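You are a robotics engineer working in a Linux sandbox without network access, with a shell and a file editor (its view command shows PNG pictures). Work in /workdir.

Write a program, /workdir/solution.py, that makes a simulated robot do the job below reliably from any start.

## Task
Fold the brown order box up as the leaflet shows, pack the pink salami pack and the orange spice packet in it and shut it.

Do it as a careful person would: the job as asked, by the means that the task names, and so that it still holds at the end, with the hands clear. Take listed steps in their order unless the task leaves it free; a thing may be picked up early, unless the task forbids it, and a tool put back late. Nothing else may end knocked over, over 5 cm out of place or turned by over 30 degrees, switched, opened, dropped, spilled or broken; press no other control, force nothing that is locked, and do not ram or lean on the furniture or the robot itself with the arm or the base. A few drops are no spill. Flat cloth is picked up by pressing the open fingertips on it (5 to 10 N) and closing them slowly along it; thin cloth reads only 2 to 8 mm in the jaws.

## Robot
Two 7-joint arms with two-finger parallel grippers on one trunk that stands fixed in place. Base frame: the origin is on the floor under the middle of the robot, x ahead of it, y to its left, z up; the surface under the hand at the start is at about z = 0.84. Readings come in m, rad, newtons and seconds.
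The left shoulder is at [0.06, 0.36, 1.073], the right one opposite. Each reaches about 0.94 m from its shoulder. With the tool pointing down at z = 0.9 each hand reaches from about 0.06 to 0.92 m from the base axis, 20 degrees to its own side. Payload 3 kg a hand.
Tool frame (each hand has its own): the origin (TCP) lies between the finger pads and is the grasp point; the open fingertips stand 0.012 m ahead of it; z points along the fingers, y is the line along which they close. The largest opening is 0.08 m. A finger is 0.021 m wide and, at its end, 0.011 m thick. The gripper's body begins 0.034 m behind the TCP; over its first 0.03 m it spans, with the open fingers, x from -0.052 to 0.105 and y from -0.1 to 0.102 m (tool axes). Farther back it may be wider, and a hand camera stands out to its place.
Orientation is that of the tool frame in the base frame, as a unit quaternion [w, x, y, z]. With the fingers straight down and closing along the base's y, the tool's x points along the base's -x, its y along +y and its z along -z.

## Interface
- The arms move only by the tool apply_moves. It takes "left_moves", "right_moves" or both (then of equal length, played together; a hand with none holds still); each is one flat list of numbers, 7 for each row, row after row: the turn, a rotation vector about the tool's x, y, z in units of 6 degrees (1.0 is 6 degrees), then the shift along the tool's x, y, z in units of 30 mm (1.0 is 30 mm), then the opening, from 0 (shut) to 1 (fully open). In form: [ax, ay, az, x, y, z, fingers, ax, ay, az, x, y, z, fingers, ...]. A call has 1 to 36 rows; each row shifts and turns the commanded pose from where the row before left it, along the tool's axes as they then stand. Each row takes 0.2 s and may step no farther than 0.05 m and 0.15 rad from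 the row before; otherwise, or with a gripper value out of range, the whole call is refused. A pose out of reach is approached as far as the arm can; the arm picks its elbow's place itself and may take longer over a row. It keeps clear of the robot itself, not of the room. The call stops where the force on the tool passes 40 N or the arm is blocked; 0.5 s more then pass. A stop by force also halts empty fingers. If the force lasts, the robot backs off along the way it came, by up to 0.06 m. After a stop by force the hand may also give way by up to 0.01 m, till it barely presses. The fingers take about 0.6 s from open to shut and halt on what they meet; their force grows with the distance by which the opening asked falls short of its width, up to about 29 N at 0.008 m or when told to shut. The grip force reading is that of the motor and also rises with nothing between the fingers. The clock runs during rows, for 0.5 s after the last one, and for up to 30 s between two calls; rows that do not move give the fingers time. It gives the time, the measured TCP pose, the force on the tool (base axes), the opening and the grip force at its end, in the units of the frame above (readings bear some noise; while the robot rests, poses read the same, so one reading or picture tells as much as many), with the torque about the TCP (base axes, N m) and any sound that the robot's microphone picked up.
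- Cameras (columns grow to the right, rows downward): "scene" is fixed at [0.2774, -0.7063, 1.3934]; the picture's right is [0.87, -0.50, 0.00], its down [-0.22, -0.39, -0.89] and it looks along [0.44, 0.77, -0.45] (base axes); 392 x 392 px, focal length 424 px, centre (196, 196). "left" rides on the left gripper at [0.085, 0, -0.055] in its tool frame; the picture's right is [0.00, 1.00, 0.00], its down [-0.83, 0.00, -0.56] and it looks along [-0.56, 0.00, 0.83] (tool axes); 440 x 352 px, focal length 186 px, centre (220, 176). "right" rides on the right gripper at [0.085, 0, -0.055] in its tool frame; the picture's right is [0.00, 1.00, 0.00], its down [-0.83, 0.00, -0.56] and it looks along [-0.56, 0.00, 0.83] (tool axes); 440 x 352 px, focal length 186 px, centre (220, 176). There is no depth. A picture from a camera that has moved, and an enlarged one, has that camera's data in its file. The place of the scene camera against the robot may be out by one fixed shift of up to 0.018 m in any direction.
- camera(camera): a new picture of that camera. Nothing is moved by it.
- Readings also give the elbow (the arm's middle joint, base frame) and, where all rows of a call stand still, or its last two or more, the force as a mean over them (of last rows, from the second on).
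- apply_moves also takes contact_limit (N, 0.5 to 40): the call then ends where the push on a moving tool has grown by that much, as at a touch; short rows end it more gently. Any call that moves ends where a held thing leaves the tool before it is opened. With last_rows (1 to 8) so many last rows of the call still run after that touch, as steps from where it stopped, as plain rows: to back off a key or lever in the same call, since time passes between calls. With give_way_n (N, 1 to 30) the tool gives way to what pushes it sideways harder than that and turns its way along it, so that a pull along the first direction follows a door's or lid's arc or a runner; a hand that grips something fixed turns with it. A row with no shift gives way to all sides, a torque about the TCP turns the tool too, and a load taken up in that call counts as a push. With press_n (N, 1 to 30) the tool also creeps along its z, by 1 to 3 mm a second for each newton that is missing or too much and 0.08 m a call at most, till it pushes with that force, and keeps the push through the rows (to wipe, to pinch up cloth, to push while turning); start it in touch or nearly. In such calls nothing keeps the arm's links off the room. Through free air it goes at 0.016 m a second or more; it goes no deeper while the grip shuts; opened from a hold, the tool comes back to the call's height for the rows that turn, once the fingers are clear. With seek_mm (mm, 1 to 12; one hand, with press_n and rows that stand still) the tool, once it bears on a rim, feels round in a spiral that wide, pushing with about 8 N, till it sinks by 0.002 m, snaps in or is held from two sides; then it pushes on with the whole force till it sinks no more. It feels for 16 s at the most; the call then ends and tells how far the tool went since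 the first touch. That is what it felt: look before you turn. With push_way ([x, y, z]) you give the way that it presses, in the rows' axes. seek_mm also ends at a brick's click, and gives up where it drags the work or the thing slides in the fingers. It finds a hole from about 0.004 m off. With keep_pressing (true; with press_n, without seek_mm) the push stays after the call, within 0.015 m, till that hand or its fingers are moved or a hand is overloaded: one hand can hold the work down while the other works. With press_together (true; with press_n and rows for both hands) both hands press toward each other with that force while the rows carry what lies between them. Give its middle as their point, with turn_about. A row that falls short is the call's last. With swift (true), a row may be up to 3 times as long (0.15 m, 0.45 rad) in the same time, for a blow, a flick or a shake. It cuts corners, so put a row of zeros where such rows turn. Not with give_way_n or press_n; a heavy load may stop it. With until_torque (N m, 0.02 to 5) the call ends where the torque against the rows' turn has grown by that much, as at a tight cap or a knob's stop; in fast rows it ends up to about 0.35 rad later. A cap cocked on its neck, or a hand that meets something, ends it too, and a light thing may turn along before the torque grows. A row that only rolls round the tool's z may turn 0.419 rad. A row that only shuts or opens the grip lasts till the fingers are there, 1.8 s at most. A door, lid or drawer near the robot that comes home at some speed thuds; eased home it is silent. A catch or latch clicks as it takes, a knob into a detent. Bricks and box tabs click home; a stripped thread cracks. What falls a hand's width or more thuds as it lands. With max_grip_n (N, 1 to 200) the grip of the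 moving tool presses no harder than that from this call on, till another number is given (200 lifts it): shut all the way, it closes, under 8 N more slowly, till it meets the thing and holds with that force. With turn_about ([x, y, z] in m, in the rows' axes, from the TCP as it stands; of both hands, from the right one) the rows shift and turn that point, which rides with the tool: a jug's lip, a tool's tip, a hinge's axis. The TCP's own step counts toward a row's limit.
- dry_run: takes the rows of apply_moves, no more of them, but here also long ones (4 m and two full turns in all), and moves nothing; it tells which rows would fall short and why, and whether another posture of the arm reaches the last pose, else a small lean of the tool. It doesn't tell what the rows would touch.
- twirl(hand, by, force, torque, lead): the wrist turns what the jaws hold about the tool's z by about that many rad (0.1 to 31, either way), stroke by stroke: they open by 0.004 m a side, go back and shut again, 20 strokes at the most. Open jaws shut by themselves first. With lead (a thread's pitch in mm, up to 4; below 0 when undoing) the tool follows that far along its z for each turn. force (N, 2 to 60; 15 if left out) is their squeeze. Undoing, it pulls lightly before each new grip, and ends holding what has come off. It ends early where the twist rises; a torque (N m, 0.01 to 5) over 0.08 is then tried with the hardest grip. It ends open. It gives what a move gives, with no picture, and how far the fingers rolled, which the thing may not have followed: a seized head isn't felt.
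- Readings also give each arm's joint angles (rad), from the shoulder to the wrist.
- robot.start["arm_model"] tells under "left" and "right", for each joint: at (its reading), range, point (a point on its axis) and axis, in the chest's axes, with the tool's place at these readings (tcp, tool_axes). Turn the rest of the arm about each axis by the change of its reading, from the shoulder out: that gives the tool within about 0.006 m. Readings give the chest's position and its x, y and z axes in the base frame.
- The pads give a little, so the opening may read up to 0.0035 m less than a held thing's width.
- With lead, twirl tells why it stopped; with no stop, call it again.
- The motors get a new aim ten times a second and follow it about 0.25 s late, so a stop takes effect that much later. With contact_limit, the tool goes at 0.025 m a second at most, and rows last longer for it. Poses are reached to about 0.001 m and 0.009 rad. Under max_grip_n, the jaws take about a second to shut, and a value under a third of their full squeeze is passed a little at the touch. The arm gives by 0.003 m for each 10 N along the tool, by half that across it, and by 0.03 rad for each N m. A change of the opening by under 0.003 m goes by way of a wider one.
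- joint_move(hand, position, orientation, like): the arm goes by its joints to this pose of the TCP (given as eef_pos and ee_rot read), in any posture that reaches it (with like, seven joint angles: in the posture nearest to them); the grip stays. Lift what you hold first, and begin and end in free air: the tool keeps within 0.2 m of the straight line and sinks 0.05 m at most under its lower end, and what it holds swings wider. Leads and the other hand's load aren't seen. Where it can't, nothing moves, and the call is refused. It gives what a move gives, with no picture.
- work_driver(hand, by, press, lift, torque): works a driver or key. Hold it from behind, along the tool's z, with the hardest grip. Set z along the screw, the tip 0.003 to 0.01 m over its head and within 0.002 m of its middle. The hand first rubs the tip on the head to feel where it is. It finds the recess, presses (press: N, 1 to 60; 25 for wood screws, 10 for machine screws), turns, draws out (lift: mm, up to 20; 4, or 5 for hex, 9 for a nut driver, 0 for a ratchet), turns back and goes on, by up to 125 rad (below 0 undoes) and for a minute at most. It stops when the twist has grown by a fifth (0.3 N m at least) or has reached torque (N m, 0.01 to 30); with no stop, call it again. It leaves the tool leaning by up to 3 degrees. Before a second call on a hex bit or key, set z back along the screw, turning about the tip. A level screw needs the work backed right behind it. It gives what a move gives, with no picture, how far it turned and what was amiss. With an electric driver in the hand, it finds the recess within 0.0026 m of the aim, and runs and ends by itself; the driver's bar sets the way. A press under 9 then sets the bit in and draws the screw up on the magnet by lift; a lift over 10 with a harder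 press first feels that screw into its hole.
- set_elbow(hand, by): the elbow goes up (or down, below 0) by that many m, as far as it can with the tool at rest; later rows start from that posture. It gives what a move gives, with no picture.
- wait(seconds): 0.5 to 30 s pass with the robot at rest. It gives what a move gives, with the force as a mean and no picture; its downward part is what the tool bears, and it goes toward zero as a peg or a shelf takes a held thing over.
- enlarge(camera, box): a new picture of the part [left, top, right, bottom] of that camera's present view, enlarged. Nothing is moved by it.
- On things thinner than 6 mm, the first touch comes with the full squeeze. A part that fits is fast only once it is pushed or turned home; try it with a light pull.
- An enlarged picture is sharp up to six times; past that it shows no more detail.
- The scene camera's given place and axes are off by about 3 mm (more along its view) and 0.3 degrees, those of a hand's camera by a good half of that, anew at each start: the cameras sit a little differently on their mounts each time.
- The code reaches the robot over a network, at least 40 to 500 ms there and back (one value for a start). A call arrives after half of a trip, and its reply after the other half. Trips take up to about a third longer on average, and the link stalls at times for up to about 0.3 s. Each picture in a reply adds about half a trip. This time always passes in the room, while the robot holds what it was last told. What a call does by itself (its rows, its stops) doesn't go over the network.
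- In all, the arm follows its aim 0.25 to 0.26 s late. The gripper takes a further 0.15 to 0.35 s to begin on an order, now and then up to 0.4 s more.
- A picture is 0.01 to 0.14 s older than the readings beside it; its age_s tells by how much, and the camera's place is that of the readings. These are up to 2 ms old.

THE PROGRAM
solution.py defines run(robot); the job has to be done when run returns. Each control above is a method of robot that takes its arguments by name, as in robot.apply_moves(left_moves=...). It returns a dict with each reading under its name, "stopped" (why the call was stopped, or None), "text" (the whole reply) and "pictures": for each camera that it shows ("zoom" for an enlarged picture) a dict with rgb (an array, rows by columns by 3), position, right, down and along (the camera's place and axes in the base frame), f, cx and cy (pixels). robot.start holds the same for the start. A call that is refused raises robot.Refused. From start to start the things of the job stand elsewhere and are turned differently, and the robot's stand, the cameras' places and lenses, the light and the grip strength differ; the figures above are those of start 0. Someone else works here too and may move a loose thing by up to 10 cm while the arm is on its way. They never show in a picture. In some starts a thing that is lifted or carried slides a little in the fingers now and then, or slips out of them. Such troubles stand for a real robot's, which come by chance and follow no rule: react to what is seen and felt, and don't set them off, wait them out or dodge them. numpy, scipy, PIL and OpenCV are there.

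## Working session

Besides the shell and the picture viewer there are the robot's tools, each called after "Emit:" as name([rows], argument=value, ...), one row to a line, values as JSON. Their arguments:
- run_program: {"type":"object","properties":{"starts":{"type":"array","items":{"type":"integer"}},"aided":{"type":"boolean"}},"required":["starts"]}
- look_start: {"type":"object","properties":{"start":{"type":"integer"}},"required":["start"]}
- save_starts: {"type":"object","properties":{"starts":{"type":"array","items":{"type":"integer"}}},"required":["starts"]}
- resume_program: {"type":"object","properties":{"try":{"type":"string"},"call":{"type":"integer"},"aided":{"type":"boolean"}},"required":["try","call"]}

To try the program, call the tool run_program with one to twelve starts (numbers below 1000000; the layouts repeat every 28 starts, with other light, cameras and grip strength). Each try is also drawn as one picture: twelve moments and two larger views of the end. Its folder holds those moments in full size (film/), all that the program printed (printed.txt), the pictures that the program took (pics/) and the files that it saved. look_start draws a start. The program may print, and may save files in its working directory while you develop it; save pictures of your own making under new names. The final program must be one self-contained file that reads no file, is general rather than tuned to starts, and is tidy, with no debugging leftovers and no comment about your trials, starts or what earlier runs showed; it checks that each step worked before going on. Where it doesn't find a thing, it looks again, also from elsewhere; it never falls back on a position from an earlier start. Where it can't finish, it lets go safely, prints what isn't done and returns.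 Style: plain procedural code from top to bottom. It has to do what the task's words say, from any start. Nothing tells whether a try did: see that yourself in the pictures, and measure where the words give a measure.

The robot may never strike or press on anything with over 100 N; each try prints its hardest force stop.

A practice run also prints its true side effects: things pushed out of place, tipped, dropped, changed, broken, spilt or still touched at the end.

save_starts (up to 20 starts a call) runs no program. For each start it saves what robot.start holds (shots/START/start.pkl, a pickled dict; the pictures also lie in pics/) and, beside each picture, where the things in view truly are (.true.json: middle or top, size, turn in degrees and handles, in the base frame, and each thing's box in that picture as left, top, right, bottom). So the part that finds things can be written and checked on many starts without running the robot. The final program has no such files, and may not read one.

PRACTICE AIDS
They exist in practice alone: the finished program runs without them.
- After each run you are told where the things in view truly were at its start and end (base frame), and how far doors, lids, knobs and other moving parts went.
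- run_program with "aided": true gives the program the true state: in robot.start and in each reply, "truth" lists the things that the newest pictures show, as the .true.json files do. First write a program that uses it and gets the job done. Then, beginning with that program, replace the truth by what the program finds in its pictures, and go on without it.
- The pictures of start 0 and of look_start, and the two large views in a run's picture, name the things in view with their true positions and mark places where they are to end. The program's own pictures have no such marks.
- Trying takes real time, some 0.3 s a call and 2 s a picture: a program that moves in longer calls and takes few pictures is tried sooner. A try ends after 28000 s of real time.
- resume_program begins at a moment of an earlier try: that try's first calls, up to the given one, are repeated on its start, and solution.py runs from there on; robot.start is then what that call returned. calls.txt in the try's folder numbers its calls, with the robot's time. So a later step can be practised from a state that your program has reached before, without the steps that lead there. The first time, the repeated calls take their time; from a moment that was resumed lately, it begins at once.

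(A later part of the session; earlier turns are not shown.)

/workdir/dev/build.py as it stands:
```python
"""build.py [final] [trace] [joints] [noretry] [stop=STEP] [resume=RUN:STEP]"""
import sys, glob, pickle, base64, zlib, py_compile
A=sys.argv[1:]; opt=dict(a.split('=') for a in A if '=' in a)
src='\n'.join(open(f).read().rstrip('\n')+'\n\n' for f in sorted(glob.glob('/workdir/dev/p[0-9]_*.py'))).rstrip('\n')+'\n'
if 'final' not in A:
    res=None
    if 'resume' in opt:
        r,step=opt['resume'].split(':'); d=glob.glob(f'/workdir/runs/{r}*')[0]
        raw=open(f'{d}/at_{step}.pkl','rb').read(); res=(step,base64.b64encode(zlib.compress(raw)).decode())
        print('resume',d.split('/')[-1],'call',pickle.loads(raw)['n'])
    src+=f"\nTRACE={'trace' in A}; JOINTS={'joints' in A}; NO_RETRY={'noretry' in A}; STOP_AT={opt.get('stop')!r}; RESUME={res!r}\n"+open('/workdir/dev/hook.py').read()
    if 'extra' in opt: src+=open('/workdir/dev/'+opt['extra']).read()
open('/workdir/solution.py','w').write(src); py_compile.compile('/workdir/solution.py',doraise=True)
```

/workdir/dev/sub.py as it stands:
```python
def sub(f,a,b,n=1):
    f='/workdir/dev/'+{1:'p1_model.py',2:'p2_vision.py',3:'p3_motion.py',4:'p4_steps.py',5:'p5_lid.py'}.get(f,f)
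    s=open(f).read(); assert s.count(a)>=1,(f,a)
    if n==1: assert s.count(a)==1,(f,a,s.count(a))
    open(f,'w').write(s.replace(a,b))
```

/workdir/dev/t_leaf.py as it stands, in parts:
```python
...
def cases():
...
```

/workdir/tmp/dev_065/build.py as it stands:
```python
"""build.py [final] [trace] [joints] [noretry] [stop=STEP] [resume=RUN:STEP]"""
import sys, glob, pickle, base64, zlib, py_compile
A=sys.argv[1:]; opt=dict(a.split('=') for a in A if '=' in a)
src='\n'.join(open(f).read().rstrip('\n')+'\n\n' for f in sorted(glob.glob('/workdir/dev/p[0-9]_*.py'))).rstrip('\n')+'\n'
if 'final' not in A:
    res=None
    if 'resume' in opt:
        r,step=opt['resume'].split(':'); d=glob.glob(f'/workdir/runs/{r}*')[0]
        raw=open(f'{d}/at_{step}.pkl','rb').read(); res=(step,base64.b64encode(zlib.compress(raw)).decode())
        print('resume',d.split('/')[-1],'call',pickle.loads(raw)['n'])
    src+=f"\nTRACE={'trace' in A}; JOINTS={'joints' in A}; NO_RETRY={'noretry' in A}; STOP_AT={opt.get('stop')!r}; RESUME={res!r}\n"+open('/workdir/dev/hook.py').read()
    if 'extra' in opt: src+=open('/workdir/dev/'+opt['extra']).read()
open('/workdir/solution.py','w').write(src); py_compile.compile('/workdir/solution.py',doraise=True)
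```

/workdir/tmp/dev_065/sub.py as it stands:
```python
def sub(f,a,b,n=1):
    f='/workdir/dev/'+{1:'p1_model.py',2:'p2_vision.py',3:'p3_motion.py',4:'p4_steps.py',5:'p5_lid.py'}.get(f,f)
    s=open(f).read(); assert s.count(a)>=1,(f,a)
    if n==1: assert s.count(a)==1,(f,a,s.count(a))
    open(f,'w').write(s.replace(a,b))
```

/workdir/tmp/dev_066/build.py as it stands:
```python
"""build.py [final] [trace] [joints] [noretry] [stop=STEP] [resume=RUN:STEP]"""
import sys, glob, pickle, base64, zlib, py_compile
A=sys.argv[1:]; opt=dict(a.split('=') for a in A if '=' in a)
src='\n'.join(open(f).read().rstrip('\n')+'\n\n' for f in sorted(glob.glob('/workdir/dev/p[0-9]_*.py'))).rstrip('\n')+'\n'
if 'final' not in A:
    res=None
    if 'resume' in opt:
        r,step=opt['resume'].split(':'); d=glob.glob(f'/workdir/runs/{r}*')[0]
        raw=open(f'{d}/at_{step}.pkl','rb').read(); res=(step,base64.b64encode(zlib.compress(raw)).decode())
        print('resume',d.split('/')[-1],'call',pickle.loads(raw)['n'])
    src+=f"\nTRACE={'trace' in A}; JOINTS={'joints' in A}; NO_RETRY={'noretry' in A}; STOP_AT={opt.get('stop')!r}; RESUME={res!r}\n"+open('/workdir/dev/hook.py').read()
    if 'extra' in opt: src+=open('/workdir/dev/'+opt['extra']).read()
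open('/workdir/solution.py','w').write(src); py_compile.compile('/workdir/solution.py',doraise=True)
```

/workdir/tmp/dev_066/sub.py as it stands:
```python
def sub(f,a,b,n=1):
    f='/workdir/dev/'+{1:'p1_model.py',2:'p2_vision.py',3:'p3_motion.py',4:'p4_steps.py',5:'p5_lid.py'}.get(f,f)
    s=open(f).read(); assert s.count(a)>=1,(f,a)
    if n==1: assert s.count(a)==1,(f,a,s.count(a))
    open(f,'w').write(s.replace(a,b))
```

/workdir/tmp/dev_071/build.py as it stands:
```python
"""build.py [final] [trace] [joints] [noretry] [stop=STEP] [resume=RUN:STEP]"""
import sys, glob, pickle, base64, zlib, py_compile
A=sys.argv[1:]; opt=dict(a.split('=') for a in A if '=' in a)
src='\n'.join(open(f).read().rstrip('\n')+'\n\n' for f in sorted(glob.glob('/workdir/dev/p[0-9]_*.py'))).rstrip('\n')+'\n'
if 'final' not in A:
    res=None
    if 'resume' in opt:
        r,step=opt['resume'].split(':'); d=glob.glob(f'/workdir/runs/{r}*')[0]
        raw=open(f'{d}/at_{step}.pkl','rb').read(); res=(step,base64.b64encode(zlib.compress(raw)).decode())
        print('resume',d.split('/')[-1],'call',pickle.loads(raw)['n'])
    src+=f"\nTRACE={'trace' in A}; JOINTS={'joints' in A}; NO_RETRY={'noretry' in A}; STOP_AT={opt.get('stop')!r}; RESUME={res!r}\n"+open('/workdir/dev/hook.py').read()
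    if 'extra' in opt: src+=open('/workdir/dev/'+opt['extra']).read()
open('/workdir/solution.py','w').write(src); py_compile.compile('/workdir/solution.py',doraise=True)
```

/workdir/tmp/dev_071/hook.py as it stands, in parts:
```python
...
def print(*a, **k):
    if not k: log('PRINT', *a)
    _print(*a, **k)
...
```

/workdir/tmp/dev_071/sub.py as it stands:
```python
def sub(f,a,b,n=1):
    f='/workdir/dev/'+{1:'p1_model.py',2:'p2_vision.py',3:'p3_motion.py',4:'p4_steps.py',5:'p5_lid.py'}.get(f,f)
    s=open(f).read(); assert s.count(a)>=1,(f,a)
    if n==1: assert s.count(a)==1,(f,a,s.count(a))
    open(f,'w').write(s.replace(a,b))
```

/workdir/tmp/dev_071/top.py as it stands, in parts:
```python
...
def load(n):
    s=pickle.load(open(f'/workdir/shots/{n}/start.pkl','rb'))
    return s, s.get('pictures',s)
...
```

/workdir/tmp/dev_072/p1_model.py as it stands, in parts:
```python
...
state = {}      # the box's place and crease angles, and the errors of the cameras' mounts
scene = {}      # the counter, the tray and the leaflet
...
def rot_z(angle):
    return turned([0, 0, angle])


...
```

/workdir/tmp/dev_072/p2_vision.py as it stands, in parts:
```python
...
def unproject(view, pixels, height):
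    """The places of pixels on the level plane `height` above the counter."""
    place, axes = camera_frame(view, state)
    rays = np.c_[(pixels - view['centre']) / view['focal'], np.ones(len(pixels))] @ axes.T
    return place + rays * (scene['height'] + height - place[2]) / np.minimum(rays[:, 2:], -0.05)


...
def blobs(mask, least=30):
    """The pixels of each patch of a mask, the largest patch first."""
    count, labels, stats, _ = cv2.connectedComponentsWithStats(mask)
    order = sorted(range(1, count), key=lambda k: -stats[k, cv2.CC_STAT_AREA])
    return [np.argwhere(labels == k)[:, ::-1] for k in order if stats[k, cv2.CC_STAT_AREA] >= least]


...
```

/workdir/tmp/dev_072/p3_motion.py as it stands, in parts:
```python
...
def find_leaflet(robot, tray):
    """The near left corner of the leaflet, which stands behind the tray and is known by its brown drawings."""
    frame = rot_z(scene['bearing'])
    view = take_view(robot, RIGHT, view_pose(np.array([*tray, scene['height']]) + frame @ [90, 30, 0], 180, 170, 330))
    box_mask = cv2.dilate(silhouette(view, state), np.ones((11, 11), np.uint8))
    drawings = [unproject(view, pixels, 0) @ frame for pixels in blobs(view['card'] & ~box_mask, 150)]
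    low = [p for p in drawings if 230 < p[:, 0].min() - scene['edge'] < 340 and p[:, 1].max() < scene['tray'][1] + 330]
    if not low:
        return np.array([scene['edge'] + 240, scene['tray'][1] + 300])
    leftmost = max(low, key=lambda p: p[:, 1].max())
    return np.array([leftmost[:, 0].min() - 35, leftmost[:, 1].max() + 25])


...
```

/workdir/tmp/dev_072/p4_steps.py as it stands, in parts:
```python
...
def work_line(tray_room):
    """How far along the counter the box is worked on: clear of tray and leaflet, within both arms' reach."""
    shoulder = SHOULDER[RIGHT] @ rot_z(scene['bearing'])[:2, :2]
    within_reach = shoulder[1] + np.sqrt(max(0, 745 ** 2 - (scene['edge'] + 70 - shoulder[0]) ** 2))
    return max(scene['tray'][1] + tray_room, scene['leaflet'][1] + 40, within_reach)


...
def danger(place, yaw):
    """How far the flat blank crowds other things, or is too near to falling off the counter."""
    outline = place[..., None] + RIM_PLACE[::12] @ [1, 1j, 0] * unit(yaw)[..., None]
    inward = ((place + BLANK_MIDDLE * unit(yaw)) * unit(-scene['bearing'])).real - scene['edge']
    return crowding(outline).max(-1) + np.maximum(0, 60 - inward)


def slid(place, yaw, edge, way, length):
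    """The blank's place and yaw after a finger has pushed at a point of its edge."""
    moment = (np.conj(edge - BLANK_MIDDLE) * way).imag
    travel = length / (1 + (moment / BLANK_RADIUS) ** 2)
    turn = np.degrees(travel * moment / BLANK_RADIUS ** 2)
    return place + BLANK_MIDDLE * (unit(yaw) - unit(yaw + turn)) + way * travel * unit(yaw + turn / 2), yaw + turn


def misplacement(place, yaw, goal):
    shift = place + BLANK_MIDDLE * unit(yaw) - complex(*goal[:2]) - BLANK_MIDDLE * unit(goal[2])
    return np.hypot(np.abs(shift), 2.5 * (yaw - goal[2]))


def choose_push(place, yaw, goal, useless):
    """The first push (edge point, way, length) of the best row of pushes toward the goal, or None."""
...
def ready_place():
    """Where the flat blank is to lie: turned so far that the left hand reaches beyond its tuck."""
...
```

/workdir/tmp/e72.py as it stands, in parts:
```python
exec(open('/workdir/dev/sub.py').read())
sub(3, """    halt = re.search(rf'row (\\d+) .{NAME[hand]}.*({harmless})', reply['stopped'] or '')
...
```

```bash
cd /workdir; cat > tmp/e73.py <<'EOF'
exec(open('/workdir/dev/sub.py').read())
sub(3, """    drawings = [unproject(view, pixels, 0) @ frame for pixels in blobs(view['card'] & ~box_mask, 150)]
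    low = [p for p in drawings if 230 < p[:, 0].min() - scene['edge'] < 340 and p[:, 1].max() < scene['tray'][1] + 330]
    if not low:
        return np.array([scene['edge'] + 240, scene['tray'][1] + 300])
    leftmost = max(low, key=lambda p: p[:, 1].max())
    return np.array([leftmost[:, 0].min() - 35, leftmost[:, 1].max() + 25])
""", """    drawings = [unproject(view, pixels, 55) @ frame for pixels in blobs(view['card'] & ~box_mask, 150)]
    low = [p for p in drawings if 200 < p[:, 0].min() - scene['edge'] < 320 and p[:, 1].max() < scene['tray'][1] + 380]
    if not low:
        return np.array([scene['edge'] + 240, scene['tray'][1] + 300])
    leftmost = max(low, key=lambda p: p[:, 1].max())
    return np.array([leftmost[:, 0].min() - 5, leftmost[:, 1].max() + 50])
""")
sub(4, "scene['leaflet'][1] + 40, within_reach", "scene['leaflet'][1] + 10, within_reach")
EOF
python3 tmp/e73.py
cat > tmp/t73.py <<'EOF'
__name__='x'
exec(open('/workdir/dev/t_leaf.py').read())
exec(''.join(open(f).read()+'\n' for f in sorted(glob.glob('/workdir/dev/p[3-4]_*.py'))))
true={}
for f in glob.glob('/workdir/shots/*/pics/*.true.json'):
    d=json.load(open(f)); d=d['things'] if isinstance(d,dict) else d
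    for t in d:
        if 'leaflet' in t['name']: true[int(f.split('/')[3])]=(np.array(t['centre'][:2])*1000,t['yaw'])
true.update({11:(np.array([858,-151]),-89),23:(np.array([970,-156]),-90),8:(np.array([877,-65]),-90),3:(np.array([877,-115]),-90),6:(np.array([909,-103]),-88),7:(np.array([927,-115]),-90),10:(np.array([911,-205]),-87),12:(np.array([877,-115]),-90),14:(np.array([873,-154]),-89)})
seen=set()
for d,view,j in sorted(cases(),key=lambda c:(int(c[0].split('start')[1])%28,-int(c[0].split('start')[1]))):
    s=int(d.split('start')[1])
    if s%28 in seen: continue
    seen.add(s%28)
    take_view=lambda *a: view
    old=scene['leaflet'].copy(); scene['leaflet']=old+[0,30]; ow=[round(work_line(r)) for r in (320,240)]
    tray=rot_z(scene['bearing'])[:2,:2]@scene['tray']
    scene['leaflet']=find_leaflet(None,tray)
    tc=None
    if s%28 in true:
        c,a=true[s%28]; tc=((c+rot_z(a)[:2,:2]@[-210,-96.5])@rot_z(scene['bearing'])[:2,:2]).round()
    goal=ready_place(); place,yaw=complex(state['x'],state['y']),(state['yaw']-goal[2]+180)%360-180+goal[2]; n=0; d0=danger(np.array(place),np.array(yaw))
    while n<20 and misplacement(place,yaw,goal)>20:
        c=choose_push(place,yaw,goal,[])
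        if not c: break
        place,yaw=slid(place,yaw,*c); n+=1
    print(s%28,'true',tc,'old',old.round(),'new',scene['leaflet'].round(),'lines',ow,[round(work_line(r)) for r in (320,240)],'danger %.0f %.0f'%(d0,danger(np.array(complex(*goal[:2])),np.array(goal[2]))),'pushes',n,'off %.0f'%misplacement(place,yaw,goal),flush=True)
EOF
python3 tmp/t73.py
```

```text
0 true [752.  16.] old [862. -52.] new [842.  48.] lines [68, 68] [68, 68] danger 0 18 pushes 4 off 17
2 true [768.  53.] old [842.  48.] new [842.  48.] lines [88, 88] [68, 68] danger 0 18 pushes 4 off 17
3 true [780. 100.] old [842.  48.] new [842.  48.] lines [88, 88] [68, 68] danger 0 18 pushes 4 off 17
4 true None old [842.  48.] new [842.  48.] lines [88, 88] [68, 68] danger 0 18 pushes 4 off 17
5 true [780.  50.] old [842.  48.] new [842.  48.] lines [88, 88] [68, 68] danger 0 18 pushes 4 off 17
6 true [805. 108.] old [842.  48.] new [812. 132.] lines [88, 88] [142, 142] danger 32 49 pushes 3 off 33
7 true [830. 100.] old [812. 132.] new [838. 125.] lines [172, 172] [135, 135] danger 5 22 pushes 4 off 18
8 true [780. 150.] old [838. 125.] new [800. 170.] lines [165, 165] [180, 180] danger 43 68 pushes 3 off 50
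9 true None old [800. 170.] new [798. 174.] lines [210, 210] [184, 184] danger 45 70 pushes 3 off 49
10 true [804.   4.] old [798. 174.] new [811.  29.] lines [214, 214] [68, 68] danger 0 50 pushes 5 off 34
11 true [758.  62.] old [811.  29.] new [842.  48.] lines [69, 69] [68, 68] danger 0 18 pushes 4 off 17
12 true [780. 100.] old [842.  48.] new [842.  48.] lines [88, 88] [68, 68] danger 0 18 pushes 4 off 17
13 true [778.  16.] old [842.  48.] new [842.  48.] lines [88, 88] [68, 68] danger 0 18 pushes 4 off 17
14 true [773.  59.] old [842.  48.] new [842.  48.] lines [88, 88] [68, 68] danger 0 18 pushes 4 off 17
15 true [822. 114.] old [842.  48.] new [822. 142.] lines [88, 88] [152, 152] danger 21 38 pushes 3 off 29
16 true None old [822. 142.] new [833. -29.] lines [182, 182] [68, 68] danger 0 25 pushes 3 off 21
17 true [830.  50.] old [833. -29.] new [832.  73.] lines [68, 68] [83, 83] danger 3 28 pushes 4 off 25
18 true [780. 100.] old [832.  73.] new [842.  48.] lines [113, 113] [68, 68] danger 0 18 pushes 4 off 17
19 true None old [842.  48.] new [842.  48.] lines [88, 88] [68, 68] danger 0 18 pushes 4 off 17
20 true [781.  -0.] old [842.  48.] new [842.  48.] lines [88, 88] [68, 68] danger 0 18 pushes 4 off 17
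21 true [763. 167.] old [842.  48.] new [842.  48.] lines [88, 88] [68, 68] danger 0 18 pushes 4 off 17
22 true [777. 165.] old [842.  48.] new [842.  48.] lines [88, 88] [68, 68] danger 0 18 pushes 4 off 17
23 true [873.  59.] old [842.  48.] new [878.  85.] lines [88, 88] [95, 95] danger 0 0 pushes 3 off 3
24 true [780. 100.] old [878.  85.] new [842.  48.] lines [125, 125] [68, 68] danger 0 18 pushes 4 off 17
25 true [780.  50.] old [842.  48.] new [842.  48.] lines [88, 88] [68, 68] danger 0 18 pushes 4 off 17
26 true None old [842.  48.] new [842.  48.] lines [88, 88] [68, 68] danger 0 18 pushes 4 off 17
27 true None old [842.  48.] new [842.  48.] lines [88, 88] [68, 68] danger 0 18 pushes 4 off 17
```

```bash
cd /workdir; sed -i "s/^    seen.add(s%28)$/    seen.add(s%28); at=pickle.load(open(d+'\/at_lay_blank_ready.pkl','rb')); scene.update(at['scene']); state.update(at['state'])/" tmp/t73.py; python3 tmp/t73.py
```

```text
0 true [752.   5.] old [775.   2.] new [764.  22.] lines [239, 176] [239, 176] danger 0 0 pushes 4 off 8
2 true [769.  49.] old [788.  77.] new [778.  70.] lines [181, 181] [181, 181] danger 0 0 pushes 2 off 7
3 true [781.  87.] old [804. 108.] new [785. 108.] lines [226, 176] [226, 176] danger 7 0 pushes 4 off 7
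4 true None old [800.   1.] new [785. -22.] lines [186, 186] [186, 186] danger 7 0 pushes 4 off 3
5 true [780.  51.] old [800.  96.] new [785.  76.] lines [184, 184] [184, 184] danger 0 0 pushes 4 off 5
6 true [806.  98.] old [825. 130.] new [812. 121.] lines [191, 170] [191, 131] danger 3 0 pushes 4 off 1
7 true [831.  87.] old [853. 109.] new [838. 111.] lines [240, 160] [240, 160] danger 0 0 pushes 3 off 1
8 true [782. 139.] old [798. 166.] new [783. 159.] lines [239, 206] [239, 177] danger 9 0 pushes 5 off 11
9 true None old [800. 188.] new [786. 167.] lines [228, 228] [179, 179] danger 0 0 pushes 3 off 5
10 true [804.   4.] old [824.  39.] new [811.  29.] lines [131, 131] [131, 131] danger 5 0 pushes 4 off 4
11 true [758.  62.] old [750. -44.] new [765.  90.] lines [184, 184] [184, 184] danger 10 0 pushes 3 off 4
12 true [781.  91.] old [797. 124.] new [783. 111.] lines [179, 179] [179, 179] danger 0 0 pushes 3 off 5
13 true [778.  22.] old [803.  67.] new [786.  45.] lines [185, 185] [185, 185] danger 6 0 pushes 5 off 3
14 true [773.  58.] old [795.  90.] new [780.  82.] lines [182, 182] [182, 182] danger 2 0 pushes 4 off 6
15 true [823. 110.] old [843. 162.] new [822. 138.] lines [202, 202] [148, 148] danger 0 0 pushes 2 off 11
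16 true None old [849.  -9.] new [834. -22.] lines [134, 134] [134, 134] danger 0 0 pushes 2 off 18
17 true [831.  44.] old [851.  67.] new [832.  67.] lines [178, 127] [178, 127] danger 0 0 pushes 2 off 4
18 true [781.  92.] old [794. 130.] new [780. 115.] lines [180, 180] [180, 180] danger 0 0 pushes 3 off 3
19 true None old [795.  66.] new [779.  65.] lines [181, 181] [181, 181] danger 0 0 pushes 2 off 3
20 true [781.   2.] old [798.  34.] new [786.  26.] lines [184, 184] [184, 184] danger 0 0 pushes 3 off 3
21 true [766. 151.] old [779. 177.] new [765. 172.] lines [254, 217] [254, 182] danger 11 0 pushes 5 off 4
22 true [780. 148.] old [795. 168.] new [778. 170.] lines [290, 210] [290, 210] danger 0 0 pushes 3 off 7
23 true [873.  59.] old [862. -52.] new [878.  85.] lines [68, 68] [95, 95] danger 0 0 pushes 3 off 3
24 true [781.  91.] old [796. 117.] new [780. 113.] lines [206, 178] [206, 178] danger 0 0 pushes 3 off 8
25 true [780.  50.] old [800.  93.] new [783.  76.] lines [184, 184] [184, 184] danger 0 0 pushes 5 off 1
26 true None old [786. 123.] new [774. 123.] lines [234, 176] [234, 176] danger 0 0 pushes 3 off 2
27 true None old [796.  72.] new [783.  66.] lines [182, 182] [182, 182] danger 0 0 pushes 2 off 11
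```

```bash
cd /workdir; python3 dev/build.py joints
```

```text
(no output)
```

Emit:
run_program(starts=[62,92,65,67,71,77,107,47,48,52,53,55])

```text
start 62: the program ran to its end; ended at 958 s after 433 calls; force stops 0; side effects: none; picture: runs/073_start62/film.png
truly, at the start (base frame, m): brown order box middle [0.697, 0.297, 0.841], turned -108.0 degrees; pink salami pack middle [0.648, -0.115, 0.853], turned -98.0 degrees; brown order box inside top [0.7, 0.296, 0.843], turned -108.0 degrees; orange spice packet middle [0.727, -0.137, 0.852], turned -107.0 degrees; small steel tray middle [0.687, -0.124, 0.846], turned -102.0 degrees; brown order box front wall middle [0.624, 0.321, 0.841], turned to 0.0 degrees (shut 90.0, open 0.0); brown order box right front ear middle [0.593, 0.22, 0.841], turned to -0.0 degrees (shut 90.0, open 0.0); brown order box left front ear middle [0.657, 0.42, 0.841], turned to -0.0 degrees (shut 90.0, open 0.0); brown order box right outer wall middle [0.66, 0.184, 0.841], turned to -0.0 degrees (shut 90.0, open 0.0); brown order box left outer wall middle [0.733, 0.411, 0.841], turned to -0.0 degrees (shut 90.0, open 0.0); order box leaflet middle [0.909, -0.103, 0.973], turned -88.0 degrees; brown order box back wall middle [0.77, 0.274, 0.841], turned to -0.0 degrees (shut 90.0, open 0.0); brown order box right wall top middle [0.65, 0.152, 0.841], turned to -0.0 degrees (shut 90.0, open 0.0); brown order box left wall top middle [0.743, 0.443, 0.841], turned to -0.0 degrees (shut 90.0, open 0.0); brown order box right back ear middle [0.737, 0.174, 0.841], turned to 0.0 degrees (shut 90.0, open 0.0); brown order box left back ear middle [0.8, 0.375, 0.841], turned to 0.0 degrees (shut 90.0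, open 0.0)
truly, at the end (base frame, m): brown order box middle [0.61, 0.14, 0.841], turned -90.0 degrees; brown order box left wall top middle [0.611, 0.226, 0.902], turned to 91.8 degrees (shut 90.0, open 0.0); brown order box right wall top middle [0.61, 0.055, 0.902], turned to 90.8 degrees (shut 90.0, open 0.0); brown order box left outer wall middle [0.611, 0.229, 0.872], turned to 89.5 degrees (shut 90.0, open 0.0); brown order box left inner wall middle [0.611, 0.222, 0.873], turned to 87.6 degrees (shut 90.0, open 0.0); brown order box right outer wall middle [0.61, 0.052, 0.872], turned to 89.5 degrees (shut 90.0, open 0.0); brown order box right inner wall middle [0.61, 0.059, 0.873], turned to 88.5 degrees (shut 90.0, open 0.0); small steel tray middle [0.687, -0.124, 0.846], turned -102.0 degrees; brown order box lid middle [0.613, 0.14, 0.9], turned to 93.6 degrees (shut 90.0, open 0.0); brown order box back wall middle [0.657, 0.14, 0.872], turned to 89.3 degrees (shut 90.0, open 0.0); brown order box front wall middle [0.564, 0.14, 0.872], turned to 91.2 degrees (shut 90.0, open 0.0); order box leaflet middle [0.909, -0.103, 0.973], turned -88.0 degrees
truly, parts that move: brown order box front wall turns from 90 (shut) to 0 (open) degrees: 0 at the start, -0.2 to 149.9 on the way, 91.2 at the end; brown order box right front ear turns from 90 (shut) to 0 (open) degrees: -0 at the start, -28 to 165.3 on the way, 89.4 at the end; brown order box left front ear turns from 90 (shut) to 0 (open) degrees: -0 at the start, -28 to 163.4 on the way, 89.4 at the end; brown order box right outer wall turns from 90 (shut) to 0 (open) degrees: -0 at the start, -0.2 to 90.4 on the way, 89.5 at the end; brown order box left outer wall turns from 90 (shut) to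 0 (open) degrees: -0 at the start, -1.5 to 90.4 on the way, 89.5 at the end; brown order box back wall turns from 90 (shut) to 0 (open) degrees: -0 at the start, -0 to 138.2 on the way, 89.3 at the end; brown order box right wall top turns from 90 (shut) to 0 (open) degrees: -0 at the start, -0 to 97.6 on the way, 90.8 at the end; brown order box left wall top turns from 90 (shut) to 0 (open) degrees: -0 at the start, -0 to 94.4 on the way, 91.8 at the end
The box is folded, packed and shut.

start 92: the program ran to its end; ended at 937 s after 465 calls; force stops 0; side effects: none; picture: runs/073_start92/film.png
truly, at the start (base frame, m): brown order box middle [0.749, 0.277, 0.841], turned 37.0 degrees; pink salami pack middle [0.674, -0.105, 0.853], turned 50.0 degrees; brown order box inside top [0.747, 0.28, 0.843], turned 37.0 degrees; orange spice packet middle [0.618, -0.045, 0.852], turned 41.0 degrees; brown order box left lid wing middle [0.578, 0.338, 0.841], turned to 0.0 degrees (shut 90.0, open 0.0); brown order box left back ear middle [0.62, 0.274, 0.841], turned to 0.0 degrees (shut 90.0, open 0.0); brown order box left inner wall middle [0.6, 0.165, 0.841], turned to -0.0 degrees (shut 90.0, open 0.0); brown order box left wall top middle [0.627, 0.185, 0.841], turned to -0.0 degrees (shut 90.0, open 0.0); brown order box left outer wall middle [0.654, 0.205, 0.841], turned to -0.0 degrees (shut 90.0, open 0.0); brown order box lid middle [0.657, 0.398, 0.841], turned to -0.0 degrees (shut 90.0, open 0.0); brown order box tuck flap middle [0.614, 0.456, 0.841], turned to -0.0 degrees (shut 90.0, open 0.0); brown order box back wall middle [0.703, 0.338, 0.841], turned to -0.0 degrees (shut 90.0, open 0.0); brown order box left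 front ear middle [0.71, 0.153, 0.841], turned to -0.0 degrees (shut 90.0, open 0.0); brown order box right lid wing middle [0.737, 0.457, 0.841], turned to 0.0 degrees (shut 90.0, open 0.0); brown order box right back ear middle [0.787, 0.4, 0.841], turned to 0.0 degrees (shut 90.0, open 0.0); brown order box front wall middle [0.795, 0.215, 0.841], turned to 0.0 degrees (shut 90.0, open 0.0)
truly, at the end (base frame, m): brown order box middle [0.575, 0.194, 0.841], turned -88.0 degrees; brown order box left wall top middle [0.573, 0.279, 0.903], turned to 90.1 degrees (shut 90.0, open 0.0); brown order box right wall top middle [0.578, 0.108, 0.903], turned to 89.4 degrees (shut 90.0, open 0.0); brown order box left outer wall middle [0.573, 0.282, 0.872], turned to 89.5 degrees (shut 90.0, open 0.0); brown order box right outer wall middle [0.578, 0.105, 0.872], turned to 89.5 degrees (shut 90.0, open 0.0); brown order box left inner wall middle [0.573, 0.275, 0.873], turned to 89.2 degrees (shut 90.0, open 0.0); brown order box right inner wall middle [0.578, 0.112, 0.873], turned to 89.9 degrees (shut 90.0, open 0.0); small steel tray middle [0.645, -0.077, 0.846], turned 46.0 degrees; brown order box lid middle [0.578, 0.194, 0.9], turned to 93.5 degrees (shut 90.0, open 0.0); brown order box back wall middle [0.622, 0.195, 0.872], turned to 89.4 degrees (shut 90.0, open 0.0); brown order box front wall middle [0.529, 0.192, 0.872], turned to 91.1 degrees (shut 90.0, open 0.0); order box leaflet middle [0.877, -0.065, 0.973], turned -90.0 degrees
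truly, parts that move: brown order box left lid wing turns from 90 (shut) to 0 (open) degrees: 0 at the start, 0 to 172 on the way, 91.3 at the end; brown order box left back ear turns from 90 (shut) to 0 (open) degrees: 0 at the start, -2.8 to 161.5 on the way, 89.4 at the end; brown order box left inner wall turns from 90 (shut) to 0 (open) degrees: -0 at the start, -0.8 to 111.2 on the way, 89.2 at the end; brown order box left wall top turns from 90 (shut) to 0 (open) degrees: -0 at the start, -0.7 to 93.4 on the way, 90.1 at the end; brown order box left outer wall turns from 90 (shut) to 0 (open) degrees: -0 at the start, -1.5 to 90.4 on the way, 89.5 at the end; brown order box lid turns from 90 (shut) to 0 (open) degrees: -0 at the start, -95.5 to 93.5 on the way, 93.5 at the end; brown order box tuck flap turns from 90 (shut) to 0 (open) degrees: -0 at the start, -6.6 to 112.4 on the way, 85.9 at the end; brown order box back wall turns from 90 (shut) to 0 (open) degrees: -0 at the start, -0.1 to 137.9 on the way, 89.4 at the end
pack_spice: the right hand was stopped: stopped in row 6 (right hand): the held thing left the tool; the commanded pose is now the measured one
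The box is folded, packed and shut.

start 65: the program ran to its end; ended at 761 s after 411 calls; force stops 0; side effects: none; picture: runs/073_start65/film.png
truly, at the start (base frame, m): brown order box middle [0.627, 0.342, 0.841], turned -55.0 degrees; pink salami pack middle [0.611, -0.124, 0.853], turned -109.0 degrees; brown order box inside top [0.63, 0.344, 0.843], turned -55.0 degrees; orange spice packet middle [0.684, -0.161, 0.852], turned -118.0 degrees; small steel tray middle [0.648, -0.14, 0.846], turned -113.0 degrees; brown order box left front ear middle [0.505, 0.385, 0.841], turned to -0.0 degrees (shut 90.0, open 0.0); brown order box front wall middle [0.564, 0.298, 0.841], turned to 0.0 degrees (shut 90.0, open 0.0); brown order box left outer wall middle [0.559, 0.439, 0.841], turned to -0.0 degrees (shut 90.0, open 0.0); brown order box left wall top middle [0.54, 0.467, 0.841], turned to -0.0 degrees (shut 90.0, open 0.0); brown order box left inner wall middle [0.521, 0.494, 0.841], turned to -0.0 degrees (shut 90.0, open 0.0); brown order box right front ear middle [0.625, 0.212, 0.841], turned to -0.0 degrees (shut 90.0, open 0.0); brown order box left back ear middle [0.629, 0.471, 0.841], turned to 0.0 degrees (shut 90.0, open 0.0); brown order box right outer wall middle [0.695, 0.244, 0.841], turned to -0.0 degrees (shut 90.0, open 0.0); brown order box back wall middle [0.69, 0.386, 0.841], turned to -0.0 degrees (shut 90.0, open 0.0); order box leaflet middle [0.877, -0.065, 0.973], turned -90.0 degrees; brown order box right wall top middle [0.714, 0.216, 0.841], turned to -0.0 degrees (shut 90.0, open 0.0)
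truly, at the end (base frame, m): brown order box middle [0.581, 0.189, 0.841], turned -89.0 degrees; brown order box left wall top middle [0.58, 0.274, 0.903], turned to 86.0 degrees (shut 90.0, open 0.0); brown order box right wall top middle [0.582, 0.104, 0.903], turned to 84.8 degrees (shut 90.0, open 0.0); brown order box left outer wall middle [0.58, 0.277, 0.872], turned to 89.6 degrees (shut 90.0, open 0.0); brown order box left inner wall middle [0.58, 0.27, 0.873], turned to 93.3 degrees (shut 90.0, open 0.0); brown order box right outer wall middle [0.582, 0.1, 0.872], turned to 89.6 degrees (shut 90.0, open 0.0); brown order box right inner wall middle [0.582, 0.107, 0.873], turned to 94.5 degrees (shut 90.0, open 0.0); brown order box lid middle [0.583, 0.189, 0.9], turned to 92.9 degrees (shut 90.0, open 0.0); brown order box back wall middle [0.627, 0.189, 0.872], turned to 90.0 degrees (shut 90.0, open 0.0); small steel tray middle [0.648, -0.14, 0.846], turned -113.0 degrees; brown order box front wall middle [0.535, 0.188, 0.872], turned to 90.5 degrees (shut 90.0, open 0.0); order box leaflet middle [0.877, -0.065, 0.973], turned -90.0 degrees
truly, parts that move: brown order box left front ear turns from 90 (shut) to 0 (open) degrees: -0 at the start, -20.5 to 162.6 on the way, 89.4 at the end; brown order box front wall turns from 90 (shut) to 0 (open) degrees: 0 at the start, -0.1 to 147.1 on the way, 90.5 at the end; brown order box left outer wall turns from 90 (shut) to 0 (open) degrees: -0 at the start, -1.4 to 90.4 on the way, 89.6 at the end; brown order box left wall top turns from 90 (shut) to 0 (open) degrees: -0 at the start, -0 to 90.1 on the way, 86 at the end; brown order box left inner wall turns from 90 (shut) to 0 (open) degrees: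 -0 at the start, -0 to 111.1 on the way, 93.3 at the end; brown order box right front ear turns from 90 (shut) to 0 (open) degrees: -0 at the start, -20.8 to 167.1 on the way, 89.4 at the end; brown order box left back ear turns from 90 (shut) to 0 (open) degrees: 0 at the start, -3 to 162.2 on the way, 89.4 at the end; brown order box right outer wall turns from 90 (shut) to 0 (open) degrees: -0 at the start, -0.2 to 90.4 on the way, 89.6 at the end
The box is folded, packed and shut.

start 67: the program ran to its end; ended at 814 s after 413 calls; force stops 0; side effects: none; picture: runs/073_start67/film.png
truly, at the start (base frame, m): brown order box middle [0.644, 0.262, 0.841], turned -44.0 degrees; pink salami pack middle [0.632, -0.29, 0.853], turned -3.0 degrees; brown order box inside top [0.647, 0.265, 0.843], turned -44.0 degrees; orange spice packet middle [0.647, -0.209, 0.852], turned -12.0 degrees; brown order box left front ear middle [0.516, 0.281, 0.841], turned to -0.0 degrees (shut 90.0, open 0.0); brown order box front wall middle [0.591, 0.207, 0.841], turned to 0.0 degrees (shut 90.0, open 0.0); brown order box left outer wall middle [0.559, 0.345, 0.841], turned to -0.0 degrees (shut 90.0, open 0.0); brown order box left wall top middle [0.534, 0.368, 0.841], turned to -0.0 degrees (shut 90.0, open 0.0); brown order box left inner wall middle [0.51, 0.391, 0.841], turned to -0.0 degrees (shut 90.0, open 0.0); brown order box left back ear middle [0.621, 0.389, 0.841], turned to 0.0 degrees (shut 90.0, open 0.0); small steel tray middle [0.637, -0.25, 0.846], turned -7.0 degrees; brown order box back wall middle [0.698, 0.318, 0.841], turned to -0.0 degrees (shut 90.0, open 0.0); brown order box right front ear middle [0.667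, 0.135, 0.841], turned to -0.0 degrees (shut 90.0, open 0.0); brown order box right outer wall middle [0.73, 0.179, 0.841], turned to -0.0 degrees (shut 90.0, open 0.0); brown order box left lid wing middle [0.678, 0.44, 0.841], turned to 0.0 degrees (shut 90.0, open 0.0); brown order box right back ear middle [0.772, 0.243, 0.841], turned to 0.0 degrees (shut 90.0, open 0.0)
truly, at the end (base frame, m): brown order box middle [0.591, 0.19, 0.841], turned -92.0 degrees; brown order box left wall top middle [0.593, 0.276, 0.902], turned to 91.9 degrees (shut 90.0, open 0.0); brown order box right wall top middle [0.588, 0.105, 0.902], turned to 91.0 degrees (shut 90.0, open 0.0); brown order box left outer wall middle [0.594, 0.279, 0.872], turned to 89.5 degrees (shut 90.0, open 0.0); brown order box left inner wall middle [0.593, 0.272, 0.873], turned to 87.4 degrees (shut 90.0, open 0.0); brown order box right outer wall middle [0.588, 0.102, 0.872], turned to 89.5 degrees (shut 90.0, open 0.0); brown order box right inner wall middle [0.588, 0.109, 0.873], turned to 88.4 degrees (shut 90.0, open 0.0); brown order box lid middle [0.593, 0.19, 0.9], turned to 93.5 degrees (shut 90.0, open 0.0); brown order box back wall middle [0.638, 0.189, 0.872], turned to 89.4 degrees (shut 90.0, open 0.0); brown order box front wall middle [0.545, 0.192, 0.872], turned to 91.1 degrees (shut 90.0, open 0.0); order box leaflet middle [0.858, -0.151, 0.973], turned -89.0 degrees; small steel tray middle [0.637, -0.25, 0.846], turned -7.0 degrees
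truly, parts that move: brown order box left front ear turns from 90 (shut) to 0 (open) degrees: -0 at the start, -31.9 to 162.5 on the way, 89.4 at the end; brown order box front wall turns from 90 (shut) to 0 (open) degrees: 0 at the start, -0.2 to 150.8 on the way, 91.1 at the end; brown order box left outer wall turns from 90 (shut) to 0 (open) degrees: -0 at the start, -1.4 to 90.3 on the way, 89.5 at the end; brown order box left wall top turns from 90 (shut) to 0 (open) degrees: -0 at the start, -0 to 94.6 on the way, 91.9 at the end; brown order box left inner wall turns from 90 (shut) to 0 (open) degrees: -0 at the start, -0 to 110.7 on the way, 87.4 at the end; brown order box left back ear turns from 90 (shut) to 0 (open) degrees: 0 at the start, -2.8 to 165 on the way, 89.4 at the end; brown order box back wall turns from 90 (shut) to 0 (open) degrees: -0 at the start, -0 to 137.9 on the way, 89.4 at the end; brown order box right front ear turns from 90 (shut) to 0 (open) degrees: -0 at the start, -31.9 to 167.5 on the way, 89.4 at the end
The box is folded, packed and shut.

start 71: the program ran to its end; ended at 887 s after 429 calls; force stops 0; side effects: none; picture: runs/073_start71/film.png
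truly, at the start (base frame, m): brown order box middle [0.689, 0.268, 0.841], turned -86.0 degrees; pink salami pack middle [0.697, -0.204, 0.853], turned 84.0 degrees; brown order box inside top [0.693, 0.269, 0.843], turned -86.0 degrees; orange spice packet middle [0.617, -0.184, 0.852], turned 75.0 degrees; brown order box left front ear middle [0.606, 0.368, 0.841], turned to -0.0 degrees (shut 90.0, open 0.0); brown order box front wall middle [0.612, 0.263, 0.841], turned to 0.0 degrees (shut 90.0, open 0.0); brown order box left outer wall middle [0.681, 0.387, 0.841], turned to -0.0 degrees (shut 90.0, open 0.0); brown order box right front ear middle [0.621, 0.159, 0.841], turned to -0.0 degrees (shut 90.0, open 0.0); brown order box left wall top middle [0.679, 0.421, 0.841], turned to -0.0 degrees (shut 90.0, open 0.0); brown order box left inner wall middle [0.676, 0.454, 0.841], turned to -0.0 degrees (shut 90.0, open 0.0); small steel tray middle [0.657, -0.197, 0.846], turned 80.0 degrees; brown order box right outer wall middle [0.697, 0.15, 0.841], turned to -0.0 degrees (shut 90.0, open 0.0); brown order box left back ear middle [0.757, 0.378, 0.841], turned to 0.0 degrees (shut 90.0, open 0.0); brown order box back wall middle [0.766, 0.274, 0.841], turned to -0.0 degrees (shut 90.0, open 0.0); brown order box right wall top middle [0.699, 0.116, 0.841], turned to -0.0 degrees (shut 90.0, open 0.0); brown order box right inner wall middle [0.701, 0.083, 0.841], turned to -0.0 degrees (shut 90.0, open 0.0)
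truly, at the end (base frame, m): brown order box left wall top middle [0.603, 0.232, 0.903], turned to 89.4 degrees (shut 90.0, open 0.0); brown order box right wall top middle [0.604, 0.061, 0.903], turned to 89.0 degrees (shut 90.0, open 0.0); brown order box left outer wall middle [0.603, 0.235, 0.872], turned to 89.5 degrees (shut 90.0, open 0.0); brown order box left inner wall middle [0.603, 0.228, 0.873], turned to 90.0 degrees (shut 90.0, open 0.0); brown order box right outer wall middle [0.604, 0.058, 0.872], turned to 89.5 degrees (shut 90.0, open 0.0); brown order box right inner wall middle [0.604, 0.065, 0.873], turned to 90.3 degrees (shut 90.0, open 0.0); brown order box lid middle [0.605, 0.146, 0.9], turned to 93.3 degrees (shut 90.0, open 0.0); brown order box back wall middle [0.65, 0.147, 0.872], turned to 89.7 degrees (shut 90.0, open 0.0); brown order box front wall middle [0.557, 0.146, 0.872], turned to 90.9 degrees (shut 90.0, open 0.0); small steel tray middle [0.657, -0.197, 0.846], turned 80.0 degrees; order box leaflet middle [0.912, -0.104, 0.973], turned -92.0 degrees
truly, parts that move: brown order box left front ear turns from 90 (shut) to 0 (open) degrees: -0 at the start, -30.7 to 168.5 on the way, 89.4 at the end; brown order box front wall turns from 90 (shut) to 0 (open) degrees: 0 at the start, 0 to 150.5 on the way, 90.9 at the end; brown order box left outer wall turns from 90 (shut) to 0 (open) degrees: -0 at the start, -1.5 to 90.4 on the way, 89.5 at the end; brown order box right front ear turns from 90 (shut) to 0 (open) degrees: -0 at the start, -30.7 to 172 on the way, 89.4 at the end; brown order box left wall top turns from 90 (shut) to 0 (open) degrees: -0 at the start, -0 to 92.9 on the way, 89.4 at the end; brown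 order box left inner wall turns from 90 (shut) to 0 (open) degrees: -0 at the start, -0 to 110.2 on the way, 90 at the end; brown order box right outer wall turns from 90 (shut) to 0 (open) degrees: -0 at the start, -0.2 to 90.4 on the way, 89.5 at the end; brown order box left back ear turns from 90 (shut) to 0 (open) degrees: 0 at the start, -3.5 to 157.2 on the way, 89.4 at the end
The box is folded, packed and shut.

start 77: the program ran to its end; ended at 867 s after 432 calls; force stops 0; side effects: none; picture: runs/073_start77/film.png
truly, at the start (base frame, m): brown order box middle [0.704, 0.385, 0.841], turned -65.0 degrees; pink salami pack middle [0.649, -0.096, 0.853], turned 26.0 degrees; brown order box inside top [0.708, 0.386, 0.843], turned -65.0 degrees; orange spice packet middle [0.623, -0.018, 0.852], turned 17.0 degrees; brown order box left front ear middle [0.591, 0.447, 0.841], turned to -0.0 degrees (shut 90.0, open 0.0); order box leaflet middle [0.86, -0.047, 0.973], turned -90.0 degrees; small steel tray middle [0.634, -0.059, 0.846], turned 22.0 degrees; brown order box front wall middle [0.635, 0.352, 0.841], turned to 0.0 degrees (shut 90.0, open 0.0); brown order box left outer wall middle [0.654, 0.492, 0.841], turned to -0.0 degrees (shut 90.0, open 0.0); brown order box left wall top middle [0.639, 0.523, 0.841], turned to -0.0 degrees (shut 90.0, open 0.0); brown order box left inner wall middle [0.625, 0.553, 0.841], turned to -0.0 degrees (shut 90.0, open 0.0); brown order box right front ear middle [0.681, 0.257, 0.841], turned to -0.0 degrees (shut 90.0, open 0.0); brown order box left back ear middle [0.728, 0.512, 0.841], turned to 0.0 degrees (shut 90.0, open 0.0); brown order box right outer wall middle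 [0.755, 0.277, 0.841], turned to -0.0 degrees (shut 90.0, open 0.0)
truly, at the end (base frame, m): brown order box left wall top middle [0.574, 0.273, 0.903], turned to 90.2 degrees (shut 90.0, open 0.0); brown order box right wall top middle [0.58, 0.103, 0.903], turned to 89.8 degrees (shut 90.0, open 0.0); brown order box left outer wall middle [0.574, 0.276, 0.872], turned to 89.5 degrees (shut 90.0, open 0.0); brown order box left lid wing middle [0.578, 0.265, 0.878], turned to 91.1 degrees (shut 90.0, open 0.0); brown order box right outer wall middle [0.58, 0.099, 0.872], turned to 89.5 degrees (shut 90.0, open 0.0); brown order box left inner wall middle [0.574, 0.269, 0.873], turned to 89.1 degrees (shut 90.0, open 0.0); brown order box right inner wall middle [0.58, 0.107, 0.873], turned to 89.5 degrees (shut 90.0, open 0.0); small steel tray middle [0.634, -0.059, 0.846], turned 22.0 degrees; brown order box lid middle [0.579, 0.188, 0.9], turned to 93.2 degrees (shut 90.0, open 0.0); brown order box back wall middle [0.624, 0.189, 0.872], turned to 89.7 degrees (shut 90.0, open 0.0); brown order box front wall middle [0.531, 0.187, 0.872], turned to 90.8 degrees (shut 90.0, open 0.0); order box leaflet middle [0.86, -0.047, 0.973], turned -90.0 degrees
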